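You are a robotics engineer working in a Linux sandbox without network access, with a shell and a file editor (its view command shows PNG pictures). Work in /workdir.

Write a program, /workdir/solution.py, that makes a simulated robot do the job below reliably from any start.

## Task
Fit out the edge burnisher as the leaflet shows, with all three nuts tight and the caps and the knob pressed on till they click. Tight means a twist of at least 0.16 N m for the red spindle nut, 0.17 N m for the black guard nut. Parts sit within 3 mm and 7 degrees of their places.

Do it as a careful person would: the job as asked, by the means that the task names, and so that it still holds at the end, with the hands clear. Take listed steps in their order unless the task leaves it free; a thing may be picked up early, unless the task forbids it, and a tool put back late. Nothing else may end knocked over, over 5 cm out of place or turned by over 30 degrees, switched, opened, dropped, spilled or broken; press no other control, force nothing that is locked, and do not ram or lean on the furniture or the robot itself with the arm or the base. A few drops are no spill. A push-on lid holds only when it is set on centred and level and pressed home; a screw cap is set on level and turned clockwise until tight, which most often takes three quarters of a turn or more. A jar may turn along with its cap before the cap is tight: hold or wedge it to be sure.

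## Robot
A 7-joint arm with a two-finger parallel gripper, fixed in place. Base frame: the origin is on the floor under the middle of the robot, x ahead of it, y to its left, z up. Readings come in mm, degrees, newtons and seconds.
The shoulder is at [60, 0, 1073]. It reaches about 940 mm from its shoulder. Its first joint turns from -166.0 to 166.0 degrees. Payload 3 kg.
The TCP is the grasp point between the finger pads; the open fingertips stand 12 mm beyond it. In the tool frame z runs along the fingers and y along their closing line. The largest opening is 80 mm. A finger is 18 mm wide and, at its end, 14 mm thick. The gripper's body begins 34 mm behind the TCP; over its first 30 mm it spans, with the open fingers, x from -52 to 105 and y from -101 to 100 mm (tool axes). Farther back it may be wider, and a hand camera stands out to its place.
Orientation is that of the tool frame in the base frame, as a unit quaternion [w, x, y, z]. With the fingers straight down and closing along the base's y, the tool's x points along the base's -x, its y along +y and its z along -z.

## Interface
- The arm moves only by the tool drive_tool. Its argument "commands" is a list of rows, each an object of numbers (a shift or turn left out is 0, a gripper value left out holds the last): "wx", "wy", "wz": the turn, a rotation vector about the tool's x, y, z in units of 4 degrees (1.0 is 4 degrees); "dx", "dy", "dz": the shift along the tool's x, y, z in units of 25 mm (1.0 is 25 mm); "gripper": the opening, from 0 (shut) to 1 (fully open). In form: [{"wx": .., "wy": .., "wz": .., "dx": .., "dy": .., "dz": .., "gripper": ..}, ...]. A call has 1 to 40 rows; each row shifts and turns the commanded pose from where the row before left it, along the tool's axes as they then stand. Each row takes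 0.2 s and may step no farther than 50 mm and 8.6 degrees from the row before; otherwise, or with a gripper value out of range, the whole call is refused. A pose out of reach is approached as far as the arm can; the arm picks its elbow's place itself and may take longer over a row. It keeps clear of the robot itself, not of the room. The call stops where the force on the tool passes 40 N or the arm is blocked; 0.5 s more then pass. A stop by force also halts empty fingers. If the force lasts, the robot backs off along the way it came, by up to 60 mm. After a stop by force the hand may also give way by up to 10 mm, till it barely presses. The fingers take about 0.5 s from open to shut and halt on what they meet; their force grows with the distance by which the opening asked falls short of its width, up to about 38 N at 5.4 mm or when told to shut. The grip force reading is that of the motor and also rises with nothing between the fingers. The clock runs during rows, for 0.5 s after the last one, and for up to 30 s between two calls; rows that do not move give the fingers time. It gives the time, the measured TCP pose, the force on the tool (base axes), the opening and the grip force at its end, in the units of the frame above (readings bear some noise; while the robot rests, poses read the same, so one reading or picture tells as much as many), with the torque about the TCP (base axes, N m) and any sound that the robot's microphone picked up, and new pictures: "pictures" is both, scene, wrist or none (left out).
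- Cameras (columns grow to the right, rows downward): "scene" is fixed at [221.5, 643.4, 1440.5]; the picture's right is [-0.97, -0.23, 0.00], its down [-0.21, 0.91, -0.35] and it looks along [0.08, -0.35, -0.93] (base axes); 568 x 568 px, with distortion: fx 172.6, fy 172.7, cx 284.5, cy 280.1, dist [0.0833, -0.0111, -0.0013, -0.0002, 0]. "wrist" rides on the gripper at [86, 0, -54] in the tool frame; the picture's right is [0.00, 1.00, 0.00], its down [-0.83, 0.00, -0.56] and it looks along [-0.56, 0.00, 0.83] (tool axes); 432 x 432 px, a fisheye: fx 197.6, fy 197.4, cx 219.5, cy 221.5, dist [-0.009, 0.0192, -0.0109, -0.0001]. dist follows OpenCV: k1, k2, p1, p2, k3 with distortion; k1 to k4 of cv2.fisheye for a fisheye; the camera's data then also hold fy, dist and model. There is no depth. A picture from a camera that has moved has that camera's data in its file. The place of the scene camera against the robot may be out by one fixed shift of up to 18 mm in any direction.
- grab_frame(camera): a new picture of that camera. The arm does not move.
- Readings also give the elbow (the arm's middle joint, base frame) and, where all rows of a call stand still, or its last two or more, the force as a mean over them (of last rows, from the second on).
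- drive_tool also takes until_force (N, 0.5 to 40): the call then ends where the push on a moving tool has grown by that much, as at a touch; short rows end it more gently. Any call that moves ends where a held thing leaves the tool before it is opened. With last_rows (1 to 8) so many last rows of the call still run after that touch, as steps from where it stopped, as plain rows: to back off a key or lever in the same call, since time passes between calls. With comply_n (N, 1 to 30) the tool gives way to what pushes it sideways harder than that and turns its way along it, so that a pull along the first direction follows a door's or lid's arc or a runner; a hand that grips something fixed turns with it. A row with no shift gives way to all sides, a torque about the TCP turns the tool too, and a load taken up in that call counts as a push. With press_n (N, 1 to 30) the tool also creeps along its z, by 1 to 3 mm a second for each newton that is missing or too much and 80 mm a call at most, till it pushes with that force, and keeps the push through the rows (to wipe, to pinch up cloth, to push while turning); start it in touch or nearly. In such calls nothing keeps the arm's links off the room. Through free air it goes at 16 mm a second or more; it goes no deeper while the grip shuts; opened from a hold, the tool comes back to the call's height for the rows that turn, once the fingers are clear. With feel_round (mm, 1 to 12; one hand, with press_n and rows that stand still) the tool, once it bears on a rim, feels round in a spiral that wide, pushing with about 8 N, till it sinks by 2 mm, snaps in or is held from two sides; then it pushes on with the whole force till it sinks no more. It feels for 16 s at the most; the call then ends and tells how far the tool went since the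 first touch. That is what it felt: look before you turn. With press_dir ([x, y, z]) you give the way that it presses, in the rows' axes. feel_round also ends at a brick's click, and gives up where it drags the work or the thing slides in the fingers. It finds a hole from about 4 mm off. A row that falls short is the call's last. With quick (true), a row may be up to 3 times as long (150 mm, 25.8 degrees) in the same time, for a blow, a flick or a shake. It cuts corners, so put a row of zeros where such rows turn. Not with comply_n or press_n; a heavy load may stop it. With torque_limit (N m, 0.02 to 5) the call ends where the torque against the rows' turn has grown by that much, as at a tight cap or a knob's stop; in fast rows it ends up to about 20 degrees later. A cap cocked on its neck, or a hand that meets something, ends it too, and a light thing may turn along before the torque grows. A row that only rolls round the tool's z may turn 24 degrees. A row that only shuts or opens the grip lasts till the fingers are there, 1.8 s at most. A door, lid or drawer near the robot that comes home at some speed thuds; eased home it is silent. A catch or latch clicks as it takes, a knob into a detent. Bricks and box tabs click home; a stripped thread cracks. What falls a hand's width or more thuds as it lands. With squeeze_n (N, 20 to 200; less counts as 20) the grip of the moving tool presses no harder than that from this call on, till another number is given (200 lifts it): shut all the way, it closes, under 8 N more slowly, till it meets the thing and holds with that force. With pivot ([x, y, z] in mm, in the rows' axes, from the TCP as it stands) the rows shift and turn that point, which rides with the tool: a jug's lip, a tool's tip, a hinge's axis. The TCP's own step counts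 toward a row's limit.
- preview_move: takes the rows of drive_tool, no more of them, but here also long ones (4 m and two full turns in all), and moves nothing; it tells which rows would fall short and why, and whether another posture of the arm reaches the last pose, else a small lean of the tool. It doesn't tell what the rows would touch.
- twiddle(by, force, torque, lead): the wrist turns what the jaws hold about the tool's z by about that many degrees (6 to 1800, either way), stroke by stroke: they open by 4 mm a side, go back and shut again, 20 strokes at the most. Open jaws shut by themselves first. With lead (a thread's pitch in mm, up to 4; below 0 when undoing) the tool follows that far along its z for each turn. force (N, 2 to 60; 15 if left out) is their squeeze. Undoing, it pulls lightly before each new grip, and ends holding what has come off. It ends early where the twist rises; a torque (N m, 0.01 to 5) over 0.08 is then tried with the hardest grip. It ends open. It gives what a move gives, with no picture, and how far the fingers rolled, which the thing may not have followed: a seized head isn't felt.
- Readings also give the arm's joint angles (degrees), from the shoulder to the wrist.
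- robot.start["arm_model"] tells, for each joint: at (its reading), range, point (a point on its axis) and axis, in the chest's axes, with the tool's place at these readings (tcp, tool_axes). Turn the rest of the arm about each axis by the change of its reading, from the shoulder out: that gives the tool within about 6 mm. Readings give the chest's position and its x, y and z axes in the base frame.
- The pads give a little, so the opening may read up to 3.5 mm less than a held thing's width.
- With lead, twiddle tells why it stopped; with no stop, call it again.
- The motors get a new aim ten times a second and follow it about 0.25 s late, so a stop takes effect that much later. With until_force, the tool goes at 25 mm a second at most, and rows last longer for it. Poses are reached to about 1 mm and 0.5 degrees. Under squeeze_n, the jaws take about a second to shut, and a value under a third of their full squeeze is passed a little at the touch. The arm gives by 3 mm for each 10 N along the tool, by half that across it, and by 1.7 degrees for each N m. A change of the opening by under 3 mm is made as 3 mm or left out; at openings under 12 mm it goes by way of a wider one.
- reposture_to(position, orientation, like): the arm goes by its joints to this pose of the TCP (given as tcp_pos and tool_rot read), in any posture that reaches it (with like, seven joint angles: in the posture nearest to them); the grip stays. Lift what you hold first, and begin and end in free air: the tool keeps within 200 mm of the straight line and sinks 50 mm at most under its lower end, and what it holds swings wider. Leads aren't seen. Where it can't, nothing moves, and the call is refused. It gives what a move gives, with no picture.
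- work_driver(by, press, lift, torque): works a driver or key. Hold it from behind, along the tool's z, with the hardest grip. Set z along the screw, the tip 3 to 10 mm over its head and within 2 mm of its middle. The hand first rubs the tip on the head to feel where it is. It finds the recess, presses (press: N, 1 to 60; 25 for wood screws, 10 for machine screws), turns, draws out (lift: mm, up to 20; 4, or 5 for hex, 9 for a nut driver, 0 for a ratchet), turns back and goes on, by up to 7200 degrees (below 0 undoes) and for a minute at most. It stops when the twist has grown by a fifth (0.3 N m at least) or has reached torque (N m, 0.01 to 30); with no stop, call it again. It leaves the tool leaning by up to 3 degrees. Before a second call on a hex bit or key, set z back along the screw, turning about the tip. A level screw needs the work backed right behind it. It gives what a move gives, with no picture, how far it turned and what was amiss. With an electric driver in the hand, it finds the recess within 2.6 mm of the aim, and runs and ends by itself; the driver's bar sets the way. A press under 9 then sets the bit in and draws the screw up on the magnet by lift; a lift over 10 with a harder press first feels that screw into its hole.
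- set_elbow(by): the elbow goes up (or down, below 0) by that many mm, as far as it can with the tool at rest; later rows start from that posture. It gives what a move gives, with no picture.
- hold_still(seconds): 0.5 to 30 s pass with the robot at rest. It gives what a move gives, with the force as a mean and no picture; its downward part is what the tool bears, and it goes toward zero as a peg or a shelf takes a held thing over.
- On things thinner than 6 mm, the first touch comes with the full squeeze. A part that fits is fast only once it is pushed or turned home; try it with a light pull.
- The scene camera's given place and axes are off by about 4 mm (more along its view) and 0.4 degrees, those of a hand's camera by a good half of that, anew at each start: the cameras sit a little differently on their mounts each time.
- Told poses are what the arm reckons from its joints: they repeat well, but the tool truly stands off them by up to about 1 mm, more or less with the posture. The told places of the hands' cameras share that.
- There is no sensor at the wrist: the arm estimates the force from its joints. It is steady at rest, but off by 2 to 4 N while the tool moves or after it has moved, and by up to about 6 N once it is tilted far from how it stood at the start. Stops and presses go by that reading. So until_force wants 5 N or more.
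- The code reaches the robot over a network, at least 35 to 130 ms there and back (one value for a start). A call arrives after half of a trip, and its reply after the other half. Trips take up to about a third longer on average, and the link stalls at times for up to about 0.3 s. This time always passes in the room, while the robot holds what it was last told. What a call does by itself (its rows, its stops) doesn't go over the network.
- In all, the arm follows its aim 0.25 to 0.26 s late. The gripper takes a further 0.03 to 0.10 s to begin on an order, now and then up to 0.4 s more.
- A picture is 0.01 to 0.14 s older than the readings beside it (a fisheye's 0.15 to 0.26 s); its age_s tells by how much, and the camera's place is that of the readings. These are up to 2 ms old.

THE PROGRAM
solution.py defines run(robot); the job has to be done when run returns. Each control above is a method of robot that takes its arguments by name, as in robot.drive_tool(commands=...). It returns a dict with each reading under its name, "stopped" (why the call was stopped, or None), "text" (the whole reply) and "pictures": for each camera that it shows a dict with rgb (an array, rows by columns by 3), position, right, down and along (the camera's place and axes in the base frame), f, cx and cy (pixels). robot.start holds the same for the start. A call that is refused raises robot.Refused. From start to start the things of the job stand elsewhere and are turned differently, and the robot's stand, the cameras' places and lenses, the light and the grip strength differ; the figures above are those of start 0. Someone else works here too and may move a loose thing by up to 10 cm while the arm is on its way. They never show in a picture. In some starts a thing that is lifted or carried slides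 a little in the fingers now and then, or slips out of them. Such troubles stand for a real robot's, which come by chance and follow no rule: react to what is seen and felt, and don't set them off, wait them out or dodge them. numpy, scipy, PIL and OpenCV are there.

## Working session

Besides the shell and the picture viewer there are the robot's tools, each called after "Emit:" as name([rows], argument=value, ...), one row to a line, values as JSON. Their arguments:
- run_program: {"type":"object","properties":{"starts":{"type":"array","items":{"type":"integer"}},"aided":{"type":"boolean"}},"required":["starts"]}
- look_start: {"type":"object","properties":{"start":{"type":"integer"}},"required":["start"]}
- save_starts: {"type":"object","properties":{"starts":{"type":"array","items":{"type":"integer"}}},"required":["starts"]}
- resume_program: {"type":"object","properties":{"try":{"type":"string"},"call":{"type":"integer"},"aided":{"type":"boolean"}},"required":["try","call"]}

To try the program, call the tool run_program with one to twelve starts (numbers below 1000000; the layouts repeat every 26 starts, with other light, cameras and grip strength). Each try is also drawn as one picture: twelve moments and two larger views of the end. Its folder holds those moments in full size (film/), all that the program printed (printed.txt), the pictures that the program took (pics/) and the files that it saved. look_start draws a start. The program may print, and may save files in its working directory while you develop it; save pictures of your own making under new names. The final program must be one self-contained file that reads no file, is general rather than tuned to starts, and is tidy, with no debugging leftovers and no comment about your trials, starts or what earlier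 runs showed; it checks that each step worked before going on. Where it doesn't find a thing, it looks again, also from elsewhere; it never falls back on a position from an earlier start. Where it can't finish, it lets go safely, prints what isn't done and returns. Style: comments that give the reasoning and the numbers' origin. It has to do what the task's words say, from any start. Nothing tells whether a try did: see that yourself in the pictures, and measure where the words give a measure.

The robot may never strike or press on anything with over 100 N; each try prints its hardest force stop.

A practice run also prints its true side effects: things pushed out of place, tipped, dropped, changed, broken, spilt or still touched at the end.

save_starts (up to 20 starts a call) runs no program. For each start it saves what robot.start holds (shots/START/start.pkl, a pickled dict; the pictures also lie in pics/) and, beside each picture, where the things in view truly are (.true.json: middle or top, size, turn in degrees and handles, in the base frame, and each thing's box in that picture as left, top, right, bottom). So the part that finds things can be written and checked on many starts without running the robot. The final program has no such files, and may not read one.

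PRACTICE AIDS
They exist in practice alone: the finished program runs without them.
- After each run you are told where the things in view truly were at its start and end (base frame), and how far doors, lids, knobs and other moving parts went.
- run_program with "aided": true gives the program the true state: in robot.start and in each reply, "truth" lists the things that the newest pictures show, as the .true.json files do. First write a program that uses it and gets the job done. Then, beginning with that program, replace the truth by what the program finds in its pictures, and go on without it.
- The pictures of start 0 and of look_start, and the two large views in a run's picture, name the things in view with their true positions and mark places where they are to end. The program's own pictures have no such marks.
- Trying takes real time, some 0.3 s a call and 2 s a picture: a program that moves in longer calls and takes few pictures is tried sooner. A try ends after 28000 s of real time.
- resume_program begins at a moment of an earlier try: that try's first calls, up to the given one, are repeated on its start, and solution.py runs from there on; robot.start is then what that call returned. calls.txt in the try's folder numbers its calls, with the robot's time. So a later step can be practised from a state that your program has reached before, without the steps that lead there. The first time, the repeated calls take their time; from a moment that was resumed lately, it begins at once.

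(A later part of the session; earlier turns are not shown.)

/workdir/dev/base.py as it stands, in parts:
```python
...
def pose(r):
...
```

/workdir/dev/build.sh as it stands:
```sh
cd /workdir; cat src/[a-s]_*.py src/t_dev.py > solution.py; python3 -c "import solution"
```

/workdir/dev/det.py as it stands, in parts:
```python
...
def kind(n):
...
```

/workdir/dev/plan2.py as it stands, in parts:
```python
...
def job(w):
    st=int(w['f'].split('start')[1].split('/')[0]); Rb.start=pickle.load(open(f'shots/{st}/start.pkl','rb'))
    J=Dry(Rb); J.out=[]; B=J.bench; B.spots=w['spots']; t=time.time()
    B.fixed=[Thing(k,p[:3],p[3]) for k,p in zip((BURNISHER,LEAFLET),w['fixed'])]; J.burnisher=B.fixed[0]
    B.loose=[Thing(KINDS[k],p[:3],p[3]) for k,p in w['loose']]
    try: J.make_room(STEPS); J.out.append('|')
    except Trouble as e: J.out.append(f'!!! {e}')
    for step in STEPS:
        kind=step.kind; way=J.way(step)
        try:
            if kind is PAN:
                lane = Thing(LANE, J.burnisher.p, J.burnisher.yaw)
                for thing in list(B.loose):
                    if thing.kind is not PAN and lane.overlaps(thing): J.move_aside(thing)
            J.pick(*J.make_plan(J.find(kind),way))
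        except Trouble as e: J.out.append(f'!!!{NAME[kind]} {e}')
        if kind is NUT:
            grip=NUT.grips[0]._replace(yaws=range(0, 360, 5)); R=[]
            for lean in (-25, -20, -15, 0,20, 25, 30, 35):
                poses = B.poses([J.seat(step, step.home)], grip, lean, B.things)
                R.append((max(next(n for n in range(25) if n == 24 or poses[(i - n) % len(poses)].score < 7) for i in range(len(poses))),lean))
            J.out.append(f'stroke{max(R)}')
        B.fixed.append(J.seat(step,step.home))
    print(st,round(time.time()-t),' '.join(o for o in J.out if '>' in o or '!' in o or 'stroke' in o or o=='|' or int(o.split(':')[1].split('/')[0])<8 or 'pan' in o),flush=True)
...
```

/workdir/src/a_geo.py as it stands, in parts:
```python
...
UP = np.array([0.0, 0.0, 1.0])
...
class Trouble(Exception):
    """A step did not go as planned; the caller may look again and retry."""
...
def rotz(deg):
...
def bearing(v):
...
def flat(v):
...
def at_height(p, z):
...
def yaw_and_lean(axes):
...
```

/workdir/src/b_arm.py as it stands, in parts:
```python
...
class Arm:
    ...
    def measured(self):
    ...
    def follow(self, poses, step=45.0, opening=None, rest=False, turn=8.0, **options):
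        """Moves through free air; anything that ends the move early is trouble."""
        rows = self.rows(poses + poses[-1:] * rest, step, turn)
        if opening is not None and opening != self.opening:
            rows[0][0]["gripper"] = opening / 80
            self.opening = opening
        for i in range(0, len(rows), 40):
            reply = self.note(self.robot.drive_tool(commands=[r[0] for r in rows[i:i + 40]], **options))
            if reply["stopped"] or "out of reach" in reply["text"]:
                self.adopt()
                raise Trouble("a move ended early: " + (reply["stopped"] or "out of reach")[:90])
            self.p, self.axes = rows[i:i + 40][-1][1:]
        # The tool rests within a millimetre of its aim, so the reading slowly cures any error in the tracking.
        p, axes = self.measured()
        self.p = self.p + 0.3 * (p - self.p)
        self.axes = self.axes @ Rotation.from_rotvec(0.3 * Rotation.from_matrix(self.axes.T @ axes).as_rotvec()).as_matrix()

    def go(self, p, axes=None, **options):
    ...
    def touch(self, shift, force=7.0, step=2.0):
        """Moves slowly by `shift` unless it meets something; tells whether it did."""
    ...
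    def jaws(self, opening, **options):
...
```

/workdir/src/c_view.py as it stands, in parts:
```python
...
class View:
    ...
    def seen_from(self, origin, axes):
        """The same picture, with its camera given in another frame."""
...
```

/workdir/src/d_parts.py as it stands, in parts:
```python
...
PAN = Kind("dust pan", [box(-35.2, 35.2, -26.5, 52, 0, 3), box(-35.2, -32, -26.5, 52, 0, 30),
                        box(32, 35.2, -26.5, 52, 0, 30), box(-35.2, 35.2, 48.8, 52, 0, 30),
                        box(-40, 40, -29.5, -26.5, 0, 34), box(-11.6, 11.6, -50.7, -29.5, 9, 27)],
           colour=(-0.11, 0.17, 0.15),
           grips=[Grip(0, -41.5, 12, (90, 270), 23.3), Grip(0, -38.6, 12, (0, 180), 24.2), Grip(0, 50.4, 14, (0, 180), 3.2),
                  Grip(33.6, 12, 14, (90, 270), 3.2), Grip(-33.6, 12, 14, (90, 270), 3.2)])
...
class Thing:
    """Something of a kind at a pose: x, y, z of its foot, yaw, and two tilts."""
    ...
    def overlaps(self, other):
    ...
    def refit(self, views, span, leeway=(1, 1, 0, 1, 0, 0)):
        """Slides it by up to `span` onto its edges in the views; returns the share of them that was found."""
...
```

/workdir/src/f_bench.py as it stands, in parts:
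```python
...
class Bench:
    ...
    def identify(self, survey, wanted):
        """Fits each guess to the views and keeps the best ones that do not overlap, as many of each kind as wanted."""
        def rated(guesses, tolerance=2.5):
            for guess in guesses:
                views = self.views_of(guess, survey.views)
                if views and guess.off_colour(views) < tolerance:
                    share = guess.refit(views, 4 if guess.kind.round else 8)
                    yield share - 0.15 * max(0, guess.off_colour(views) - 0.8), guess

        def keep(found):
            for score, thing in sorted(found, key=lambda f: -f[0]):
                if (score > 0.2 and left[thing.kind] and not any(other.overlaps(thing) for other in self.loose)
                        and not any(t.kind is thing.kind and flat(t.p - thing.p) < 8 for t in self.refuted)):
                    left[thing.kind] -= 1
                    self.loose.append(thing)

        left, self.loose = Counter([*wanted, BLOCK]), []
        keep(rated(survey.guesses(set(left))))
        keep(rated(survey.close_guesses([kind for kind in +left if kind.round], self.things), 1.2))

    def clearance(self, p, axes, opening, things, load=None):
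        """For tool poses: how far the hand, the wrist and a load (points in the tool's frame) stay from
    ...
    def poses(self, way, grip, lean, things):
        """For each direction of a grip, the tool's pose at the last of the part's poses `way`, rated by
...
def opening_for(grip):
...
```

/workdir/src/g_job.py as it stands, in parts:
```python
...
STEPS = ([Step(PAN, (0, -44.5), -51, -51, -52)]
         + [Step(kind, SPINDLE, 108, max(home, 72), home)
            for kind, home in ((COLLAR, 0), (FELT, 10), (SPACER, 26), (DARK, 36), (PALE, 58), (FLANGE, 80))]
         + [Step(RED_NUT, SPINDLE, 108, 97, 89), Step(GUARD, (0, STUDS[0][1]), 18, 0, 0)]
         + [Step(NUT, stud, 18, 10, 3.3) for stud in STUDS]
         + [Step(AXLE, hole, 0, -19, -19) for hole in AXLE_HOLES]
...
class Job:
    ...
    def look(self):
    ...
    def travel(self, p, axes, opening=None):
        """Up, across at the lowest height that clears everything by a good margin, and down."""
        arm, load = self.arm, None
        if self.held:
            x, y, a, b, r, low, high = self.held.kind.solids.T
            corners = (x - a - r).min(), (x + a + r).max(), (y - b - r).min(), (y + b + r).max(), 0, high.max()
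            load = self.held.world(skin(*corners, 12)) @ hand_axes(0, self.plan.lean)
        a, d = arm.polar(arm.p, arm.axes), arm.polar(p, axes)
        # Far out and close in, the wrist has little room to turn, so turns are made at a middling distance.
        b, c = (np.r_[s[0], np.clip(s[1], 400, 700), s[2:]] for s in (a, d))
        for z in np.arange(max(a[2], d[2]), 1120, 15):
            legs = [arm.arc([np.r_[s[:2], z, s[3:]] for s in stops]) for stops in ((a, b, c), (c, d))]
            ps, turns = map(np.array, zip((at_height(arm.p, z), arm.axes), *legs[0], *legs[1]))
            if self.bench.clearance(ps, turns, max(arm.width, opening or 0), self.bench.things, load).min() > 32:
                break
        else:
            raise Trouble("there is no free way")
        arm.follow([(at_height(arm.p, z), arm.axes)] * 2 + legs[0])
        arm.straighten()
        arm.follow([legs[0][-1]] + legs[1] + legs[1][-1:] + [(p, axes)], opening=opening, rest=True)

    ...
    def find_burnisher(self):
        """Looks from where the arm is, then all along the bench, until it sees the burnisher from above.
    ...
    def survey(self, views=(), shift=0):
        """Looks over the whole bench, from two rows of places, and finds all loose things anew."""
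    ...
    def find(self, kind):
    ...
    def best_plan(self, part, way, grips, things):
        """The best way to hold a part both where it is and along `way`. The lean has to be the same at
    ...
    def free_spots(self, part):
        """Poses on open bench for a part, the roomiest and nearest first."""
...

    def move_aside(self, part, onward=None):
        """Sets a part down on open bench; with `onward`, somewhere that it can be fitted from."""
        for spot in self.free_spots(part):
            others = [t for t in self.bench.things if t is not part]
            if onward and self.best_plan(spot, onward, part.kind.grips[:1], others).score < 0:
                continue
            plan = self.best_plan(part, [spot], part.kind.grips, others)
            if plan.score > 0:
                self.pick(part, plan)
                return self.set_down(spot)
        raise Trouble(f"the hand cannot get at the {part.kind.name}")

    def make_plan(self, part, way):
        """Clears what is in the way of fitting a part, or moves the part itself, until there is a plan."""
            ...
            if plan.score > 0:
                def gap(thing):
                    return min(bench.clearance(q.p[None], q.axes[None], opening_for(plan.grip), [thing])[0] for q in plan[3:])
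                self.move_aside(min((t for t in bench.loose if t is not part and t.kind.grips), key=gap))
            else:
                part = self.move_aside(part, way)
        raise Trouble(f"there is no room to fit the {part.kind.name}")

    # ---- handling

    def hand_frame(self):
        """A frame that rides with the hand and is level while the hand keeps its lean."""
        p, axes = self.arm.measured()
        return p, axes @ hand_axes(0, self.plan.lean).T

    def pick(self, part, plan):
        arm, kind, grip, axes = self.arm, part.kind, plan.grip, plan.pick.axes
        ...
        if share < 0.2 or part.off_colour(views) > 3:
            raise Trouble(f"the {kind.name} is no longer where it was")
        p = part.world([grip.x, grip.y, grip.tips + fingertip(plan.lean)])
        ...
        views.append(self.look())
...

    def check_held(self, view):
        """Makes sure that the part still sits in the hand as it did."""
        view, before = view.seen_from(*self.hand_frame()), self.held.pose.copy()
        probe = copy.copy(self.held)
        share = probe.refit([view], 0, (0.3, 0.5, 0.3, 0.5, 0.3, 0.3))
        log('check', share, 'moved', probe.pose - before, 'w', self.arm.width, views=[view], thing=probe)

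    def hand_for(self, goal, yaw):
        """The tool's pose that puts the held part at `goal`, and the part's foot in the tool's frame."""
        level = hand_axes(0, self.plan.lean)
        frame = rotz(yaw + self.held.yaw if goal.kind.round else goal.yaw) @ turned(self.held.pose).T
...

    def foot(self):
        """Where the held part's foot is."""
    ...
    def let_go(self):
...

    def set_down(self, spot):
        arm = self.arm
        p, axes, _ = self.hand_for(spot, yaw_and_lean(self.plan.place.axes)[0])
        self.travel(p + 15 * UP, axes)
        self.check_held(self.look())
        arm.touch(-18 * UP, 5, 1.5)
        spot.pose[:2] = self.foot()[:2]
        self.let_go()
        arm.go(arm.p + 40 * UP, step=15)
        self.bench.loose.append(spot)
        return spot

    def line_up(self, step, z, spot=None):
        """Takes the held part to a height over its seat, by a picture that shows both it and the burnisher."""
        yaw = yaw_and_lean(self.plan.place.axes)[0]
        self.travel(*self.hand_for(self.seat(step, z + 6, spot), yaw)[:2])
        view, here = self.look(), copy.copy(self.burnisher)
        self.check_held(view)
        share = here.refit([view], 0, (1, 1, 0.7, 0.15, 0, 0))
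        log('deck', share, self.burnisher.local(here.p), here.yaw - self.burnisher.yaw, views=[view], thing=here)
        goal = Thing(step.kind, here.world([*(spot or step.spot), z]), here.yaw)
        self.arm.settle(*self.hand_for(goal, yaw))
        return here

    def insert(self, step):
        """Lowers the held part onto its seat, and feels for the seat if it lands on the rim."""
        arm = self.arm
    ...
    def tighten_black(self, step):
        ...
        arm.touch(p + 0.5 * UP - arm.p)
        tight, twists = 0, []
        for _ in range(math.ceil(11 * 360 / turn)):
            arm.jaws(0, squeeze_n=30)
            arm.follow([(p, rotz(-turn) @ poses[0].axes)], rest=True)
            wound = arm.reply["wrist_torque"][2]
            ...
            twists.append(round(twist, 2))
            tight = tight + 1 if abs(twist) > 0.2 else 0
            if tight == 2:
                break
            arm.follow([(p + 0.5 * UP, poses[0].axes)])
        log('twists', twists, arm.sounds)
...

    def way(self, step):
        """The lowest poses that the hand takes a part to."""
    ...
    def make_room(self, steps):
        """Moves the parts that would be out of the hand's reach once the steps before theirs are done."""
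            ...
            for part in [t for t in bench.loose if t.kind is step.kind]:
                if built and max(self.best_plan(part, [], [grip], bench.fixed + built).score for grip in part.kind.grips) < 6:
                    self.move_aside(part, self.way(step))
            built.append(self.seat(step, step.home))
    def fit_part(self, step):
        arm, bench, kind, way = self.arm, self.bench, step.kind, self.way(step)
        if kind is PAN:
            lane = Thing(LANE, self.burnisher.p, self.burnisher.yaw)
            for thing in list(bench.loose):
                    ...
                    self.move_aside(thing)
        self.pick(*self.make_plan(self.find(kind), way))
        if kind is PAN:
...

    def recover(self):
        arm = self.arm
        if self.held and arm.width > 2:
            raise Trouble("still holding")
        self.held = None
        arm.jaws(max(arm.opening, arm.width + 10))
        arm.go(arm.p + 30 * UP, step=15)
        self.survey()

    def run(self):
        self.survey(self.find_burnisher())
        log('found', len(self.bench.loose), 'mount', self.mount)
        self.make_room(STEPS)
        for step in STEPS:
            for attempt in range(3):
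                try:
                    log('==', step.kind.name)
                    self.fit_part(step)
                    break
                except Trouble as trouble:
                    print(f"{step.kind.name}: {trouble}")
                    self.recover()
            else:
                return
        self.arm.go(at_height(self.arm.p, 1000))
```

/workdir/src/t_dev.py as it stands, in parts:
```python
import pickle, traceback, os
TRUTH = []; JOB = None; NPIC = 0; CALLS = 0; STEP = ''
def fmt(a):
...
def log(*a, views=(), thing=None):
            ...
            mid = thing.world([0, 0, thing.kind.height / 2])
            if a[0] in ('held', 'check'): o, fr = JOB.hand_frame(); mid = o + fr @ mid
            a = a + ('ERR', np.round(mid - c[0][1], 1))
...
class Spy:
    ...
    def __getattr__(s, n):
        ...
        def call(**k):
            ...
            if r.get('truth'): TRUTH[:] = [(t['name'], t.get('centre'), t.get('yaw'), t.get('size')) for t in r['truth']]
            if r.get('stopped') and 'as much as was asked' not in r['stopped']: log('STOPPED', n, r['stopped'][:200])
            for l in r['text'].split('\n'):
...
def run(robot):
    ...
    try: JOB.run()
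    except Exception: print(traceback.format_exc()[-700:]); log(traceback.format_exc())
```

```bash
cd /workdir; rm src/t_exp.py src/t_survey.py; python3 - <<'E'
p='src/b_arm.py'; s=open(p).read()
old=s[s.index("        # The tool rests within a millimetre of its aim"):s.index("    def go(")]
new='''        if rest:    # The tool rests within a millimetre of its aim, so the reading slowly cures any error in the tracking.
            p, axes = self.measured()
            self.p = self.p + 0.3 * (p - self.p)
            self.axes = self.axes @ Rotation.from_rotvec(0.3 * Rotation.from_matrix(self.axes.T @ axes).as_rotvec()).as_matrix()

'''
s=s.replace(old,new); open(p,'w').write(s)

p='src/f_bench.py'; s=open(p).read()
old=s[s.index("        def keep(found):"):s.index("        left, self.loose")]
new='''        def keep(found):
            def rank(score, thing):
                return 0.2 * sum(t.kind is thing.kind and flat(t.p - thing.p) < 8 for t in self.refuted) - score

            for score, thing in sorted(found, key=lambda f: rank(*f)):
                if score > 0.2 and left[thing.kind] and not any(other.overlaps(thing) for other in self.loose):
                    left[thing.kind] -= 1
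                    self.loose.append(thing)

'''
s=s.replace(old,new); open(p,'w').write(s)

p='src/g_job.py'; s=open(p).read()
s=s.replace("for z in np.arange(max(a[2], d[2]), 1120, 15):","for z in np.arange(max(a[2], d[2]), max(a[2] + 1, 1120), 15):")
old=s[s.index("    def move_aside("):s.index("    # ---- handling")]
new='''    def make_plan(self, part, way, grips, busy=()):
        """A plan, after moving any loose parts that stand in the way; None if that does not help."""
        bench, busy = self.bench, [part, *busy]
        for _ in range(4):
            plan = self.best_plan(part, way, grips, bench.things)
            if plan.score > 0:
                return plan
            movable = [t for t in bench.loose if t.kind.grips and t not in busy]
            plan = self.best_plan(part, way, grips, [t for t in bench.things if t not in movable])
            if plan.score < 0:
                break
            self.move_aside(min(movable, key=lambda t: min(
                bench.clearance(q.p[None], q.axes[None], opening_for(plan.grip), [t])[0] for q in plan[3:])), busy=busy)
        return None

    def move_aside(self, part, onward=None, busy=()):
        """Sets a part down on open bench; with `onward`, somewhere that it can be fitted from."""
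        if self.make_plan(part, [], part.kind.grips, busy):
            for spot in self.free_spots(part):
                others = [t for t in self.bench.things if t is not part]
                if onward and self.best_plan(spot, onward, part.kind.grips[:1], others).score < 0:
                    continue
                plan = self.best_plan(part, [spot], part.kind.grips, others)
                if plan.score > 0:
                    self.pick(part, plan)
                    return self.set_down(spot)
        raise Trouble(f"the hand cannot get at the {part.kind.name}")

'''
s=s.replace(old,new)
s=s.replace('''            raise Trouble(f"the {kind.name} is no longer where it was")''','''            self.bench.refuted.append(part)
            raise Trouble(f"the {kind.name} is no longer where it was")''')
old=s[s.index("    def check_held("):s.index("    def hand_for(")]
new='''    def check_held(self, view):
        """Makes sure that the part still sits in the hand as it did."""
        view, before = view.seen_from(*self.hand_frame()), self.held.pose.copy()
        probe = copy.copy(self.held)
        share = probe.refit([view], 0, (0.3, 0.5, 0.3, 0.5, 0.3, 0.3))
        log('check', share, 'moved', probe.pose - before, 'w', self.arm.width, views=[view], thing=probe)
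        if self.arm.width < self.plan.grip.width - 4 or share < 0.55 * self.held_share:
            raise Trouble(f"the {self.held.kind.name} has slipped")

'''
s=s.replace(old,new)
old=s[s.index("    def set_down("):s.index("    def line_up(")]
new='''    def set_down(self, spot):
        arm = self.arm
        p, axes, _ = self.hand_for(spot, yaw_and_lean(self.plan.place.axes)[0])
        self.travel(p + 25 * UP, axes)
        view = self.look()
        log('carried', self.arm.width, views=[view.seen_from(*self.hand_frame())], thing=self.held)
        hit = arm.touch(-28 * UP, 5, 1.5)
        log('set', hit, self.foot())
        spot.pose[:2] = self.foot()[:2]
        self.let_go()
        arm.go(arm.p + 40 * UP, step=15)
        self.bench.loose.append(spot)
        return spot

    def put_back(self):
        """Sets down what the hand holds, in the grip that it has."""
        held, plan = Thing(self.held.kind, self.foot(), bearing(self.hand_frame()[1][:, 0]) + self.held.yaw), self.plan
        grip = plan.grip if held.kind.round else plan.grip._replace(yaws=[-self.held.yaw])
        for spot in self.free_spots(held):
            place = max(self.bench.poses([spot], grip, plan.lean, self.bench.things), key=lambda pose: pose.score)
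            if place.score > 0:
                self.plan = plan._replace(place=place)
                return self.set_down(spot)
        raise Trouble(f"there is no room to set the {held.kind.name} down")

'''
s=s.replace(old,new)
s=s.replace("arm.jaws(0, squeeze_n=30)\n            arm.follow([(p, rotz(-turn) @ poses[0].axes)], rest=True)","arm.jaws(0, squeeze_n=36)\n            arm.follow([(p, rotz(-turn) @ poses[0].axes)])")
s=s.replace("""            tight = tight + 1 if abs(twist) > 0.2 else 0
            if tight == 2:
                break
            arm.follow([(p + 0.5 * UP, poses[0].axes)])""","""            if len(twists) > 3 and min(twists[-4:]) > 0.1 and np.mean(twists[-4:]) > 0.21:
                break
            arm.follow([(p + 0.5 * UP, poses[0].axes)], rest=True)""").replace("tight, twists = 0, []","twists = []")
s=s.replace("""                if built and max(self.best_plan(part, [], [grip], bench.fixed + built).score for grip in part.kind.grips) < 6:
                    self.move_aside(part, self.way(step))""","""                now, then = (self.best_plan(part, [], part.kind.grips, bench.fixed + more).score for more in ([], built))
                if then < min(7, now - 1):
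                    self.move_aside(part, self.way(step))""")
old=s[s.index("        self.pick(*self.make_plan("):s.index("        if kind is PAN:\n            self.slide_pan")]
new='''        part = self.find(kind)
        plan = self.make_plan(part, way, kind.grips[:1])
        if not plan:
            part = self.move_aside(part, way)
            plan = self.make_plan(part, way, kind.grips[:1])
        if not plan:
            raise Trouble(f"there is no room to fit the {kind.name}")
        self.pick(part, plan)
'''
s=s.replace(old,new)
old=s[s.index("    def recover("):]
new='''    def recover(self):
        arm = self.arm
        if self.held and arm.width > 2:
            arm.go(arm.p + 15 * UP, step=15)
            self.put_back()
            return
        self.held = None
        arm.jaws(min(80, max(arm.opening, arm.width + 10)))
        arm.go(arm.p + 30 * UP, step=15)
        self.survey()
        log('resurvey', Counter(self.wanted) - Counter(t.kind for t in self.bench.loose))

    def run(self):
        self.survey(self.find_burnisher())
        log('found', len(self.bench.loose), 'mount', self.mount)
        for i, step in enumerate(STEPS):
            for attempt in range(5):
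                try:
                    log('==', step.kind.name)
                    if attempt or not i:
                        self.make_room(STEPS[i:])
                    self.fit_part(step)
                    break
                except Trouble as trouble:
                    log(f"TROUBLE {step.kind.name}: {trouble}")
                    self.recover()
            else:
                return print("gave up", step.kind.name)
        self.arm.go(at_height(self.arm.p, 1000))
'''
s=s.replace(old,new)
open(p,'w').write(s)

p='src/t_dev.py'; s=open(p).read()
s=s.replace("TRUTH = [];","SEEN = []; TRUTH = [];")
s=s.replace("""            if r.get('stopped')""","""            for t in r.get('truth') or []:
                c = t.get('centre')
                if c and not any(n_ == t['name'] and np.linalg.norm(np.subtract(c, c_)) < 3.5 for n_, c_ in SEEN):
                    first = sum(n_ == t['name'] for n_, c_ in SEEN) < (2 if any(w in t['name'] for w in ('guide', 'cap', 'guard nut')) else 1)
                    SEEN.append((t['name'], c))
                    if not first and np.linalg.norm(np.subtract(c, JOB.arm.measured()[0])) > 110: log('NEW', t['name'], c, t.get('size'), 'tcp', JOB.arm.measured()[0].round())
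            if r.get('stopped')""")
s=s.replace("a[0] in ('held', 'check')","a[0] in ('held', 'check', 'carried')")
s=s.replace("print(traceback.format_exc()[-700:])","print(traceback.format_exc()[-300:])")
open(p,'w').write(s)
p='dev/plan2.py'; s=open(p).read()
s=s.replace("J.pick(*J.make_plan(J.find(kind),way))","part=J.find(kind); plan=J.make_plan(part,way,kind.grips[:1])\n            if not plan: part=J.move_aside(part,way); plan=J.make_plan(part,way,kind.grips[:1])\n            J.pick(part,plan)")
open(p,'w').write(s)
E
dev/py dev/plan2.py | sed 's/stroke([^)]*)//g'; sh dev/build.sh
```

```text
0 9 spool:16/L25>aside | dark:17/L12>aside knob:18>aside pan:18>aside pan:18  
2 14 red:9>aside | pan:18>aside pan:9/L12 spacer:6 flange:7   cap:6/L25
3 15 | spool:16>aside pan:15  nut:7/L-25 
5 14 | pan:16 axle:18>aside  
6 12 | spool:18>aside knob:15/L12>aside pan:14/L-12  
9 13 | axle:18>aside pan:8/L12 guard:10/L45>aside   cap:7/L25
1 12 | knob:16>aside pan:17  
10 9 | pan:18 guard:11/L45>aside  
11 12 nut:12/L12>aside | collar:17>aside spool:17>aside pan:17  
12 12 | socket:18>aside pan:14  
14 13 | dark:15>aside red:18>aside pan:14/L35>aside pan:18 flange:7/L12  
13 14 | collar:11>aside red:18>aside pan:16 guard:12/L35>aside  
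4 11 | collar:16/L12>aside pan:16  
15 13 | spool:16>aside cap:15/L-12>aside pan:16 guard:14/L-25>aside  
7 12 | pan:18  
8 14 | spool:16>aside axle:18>aside pan:16  
```

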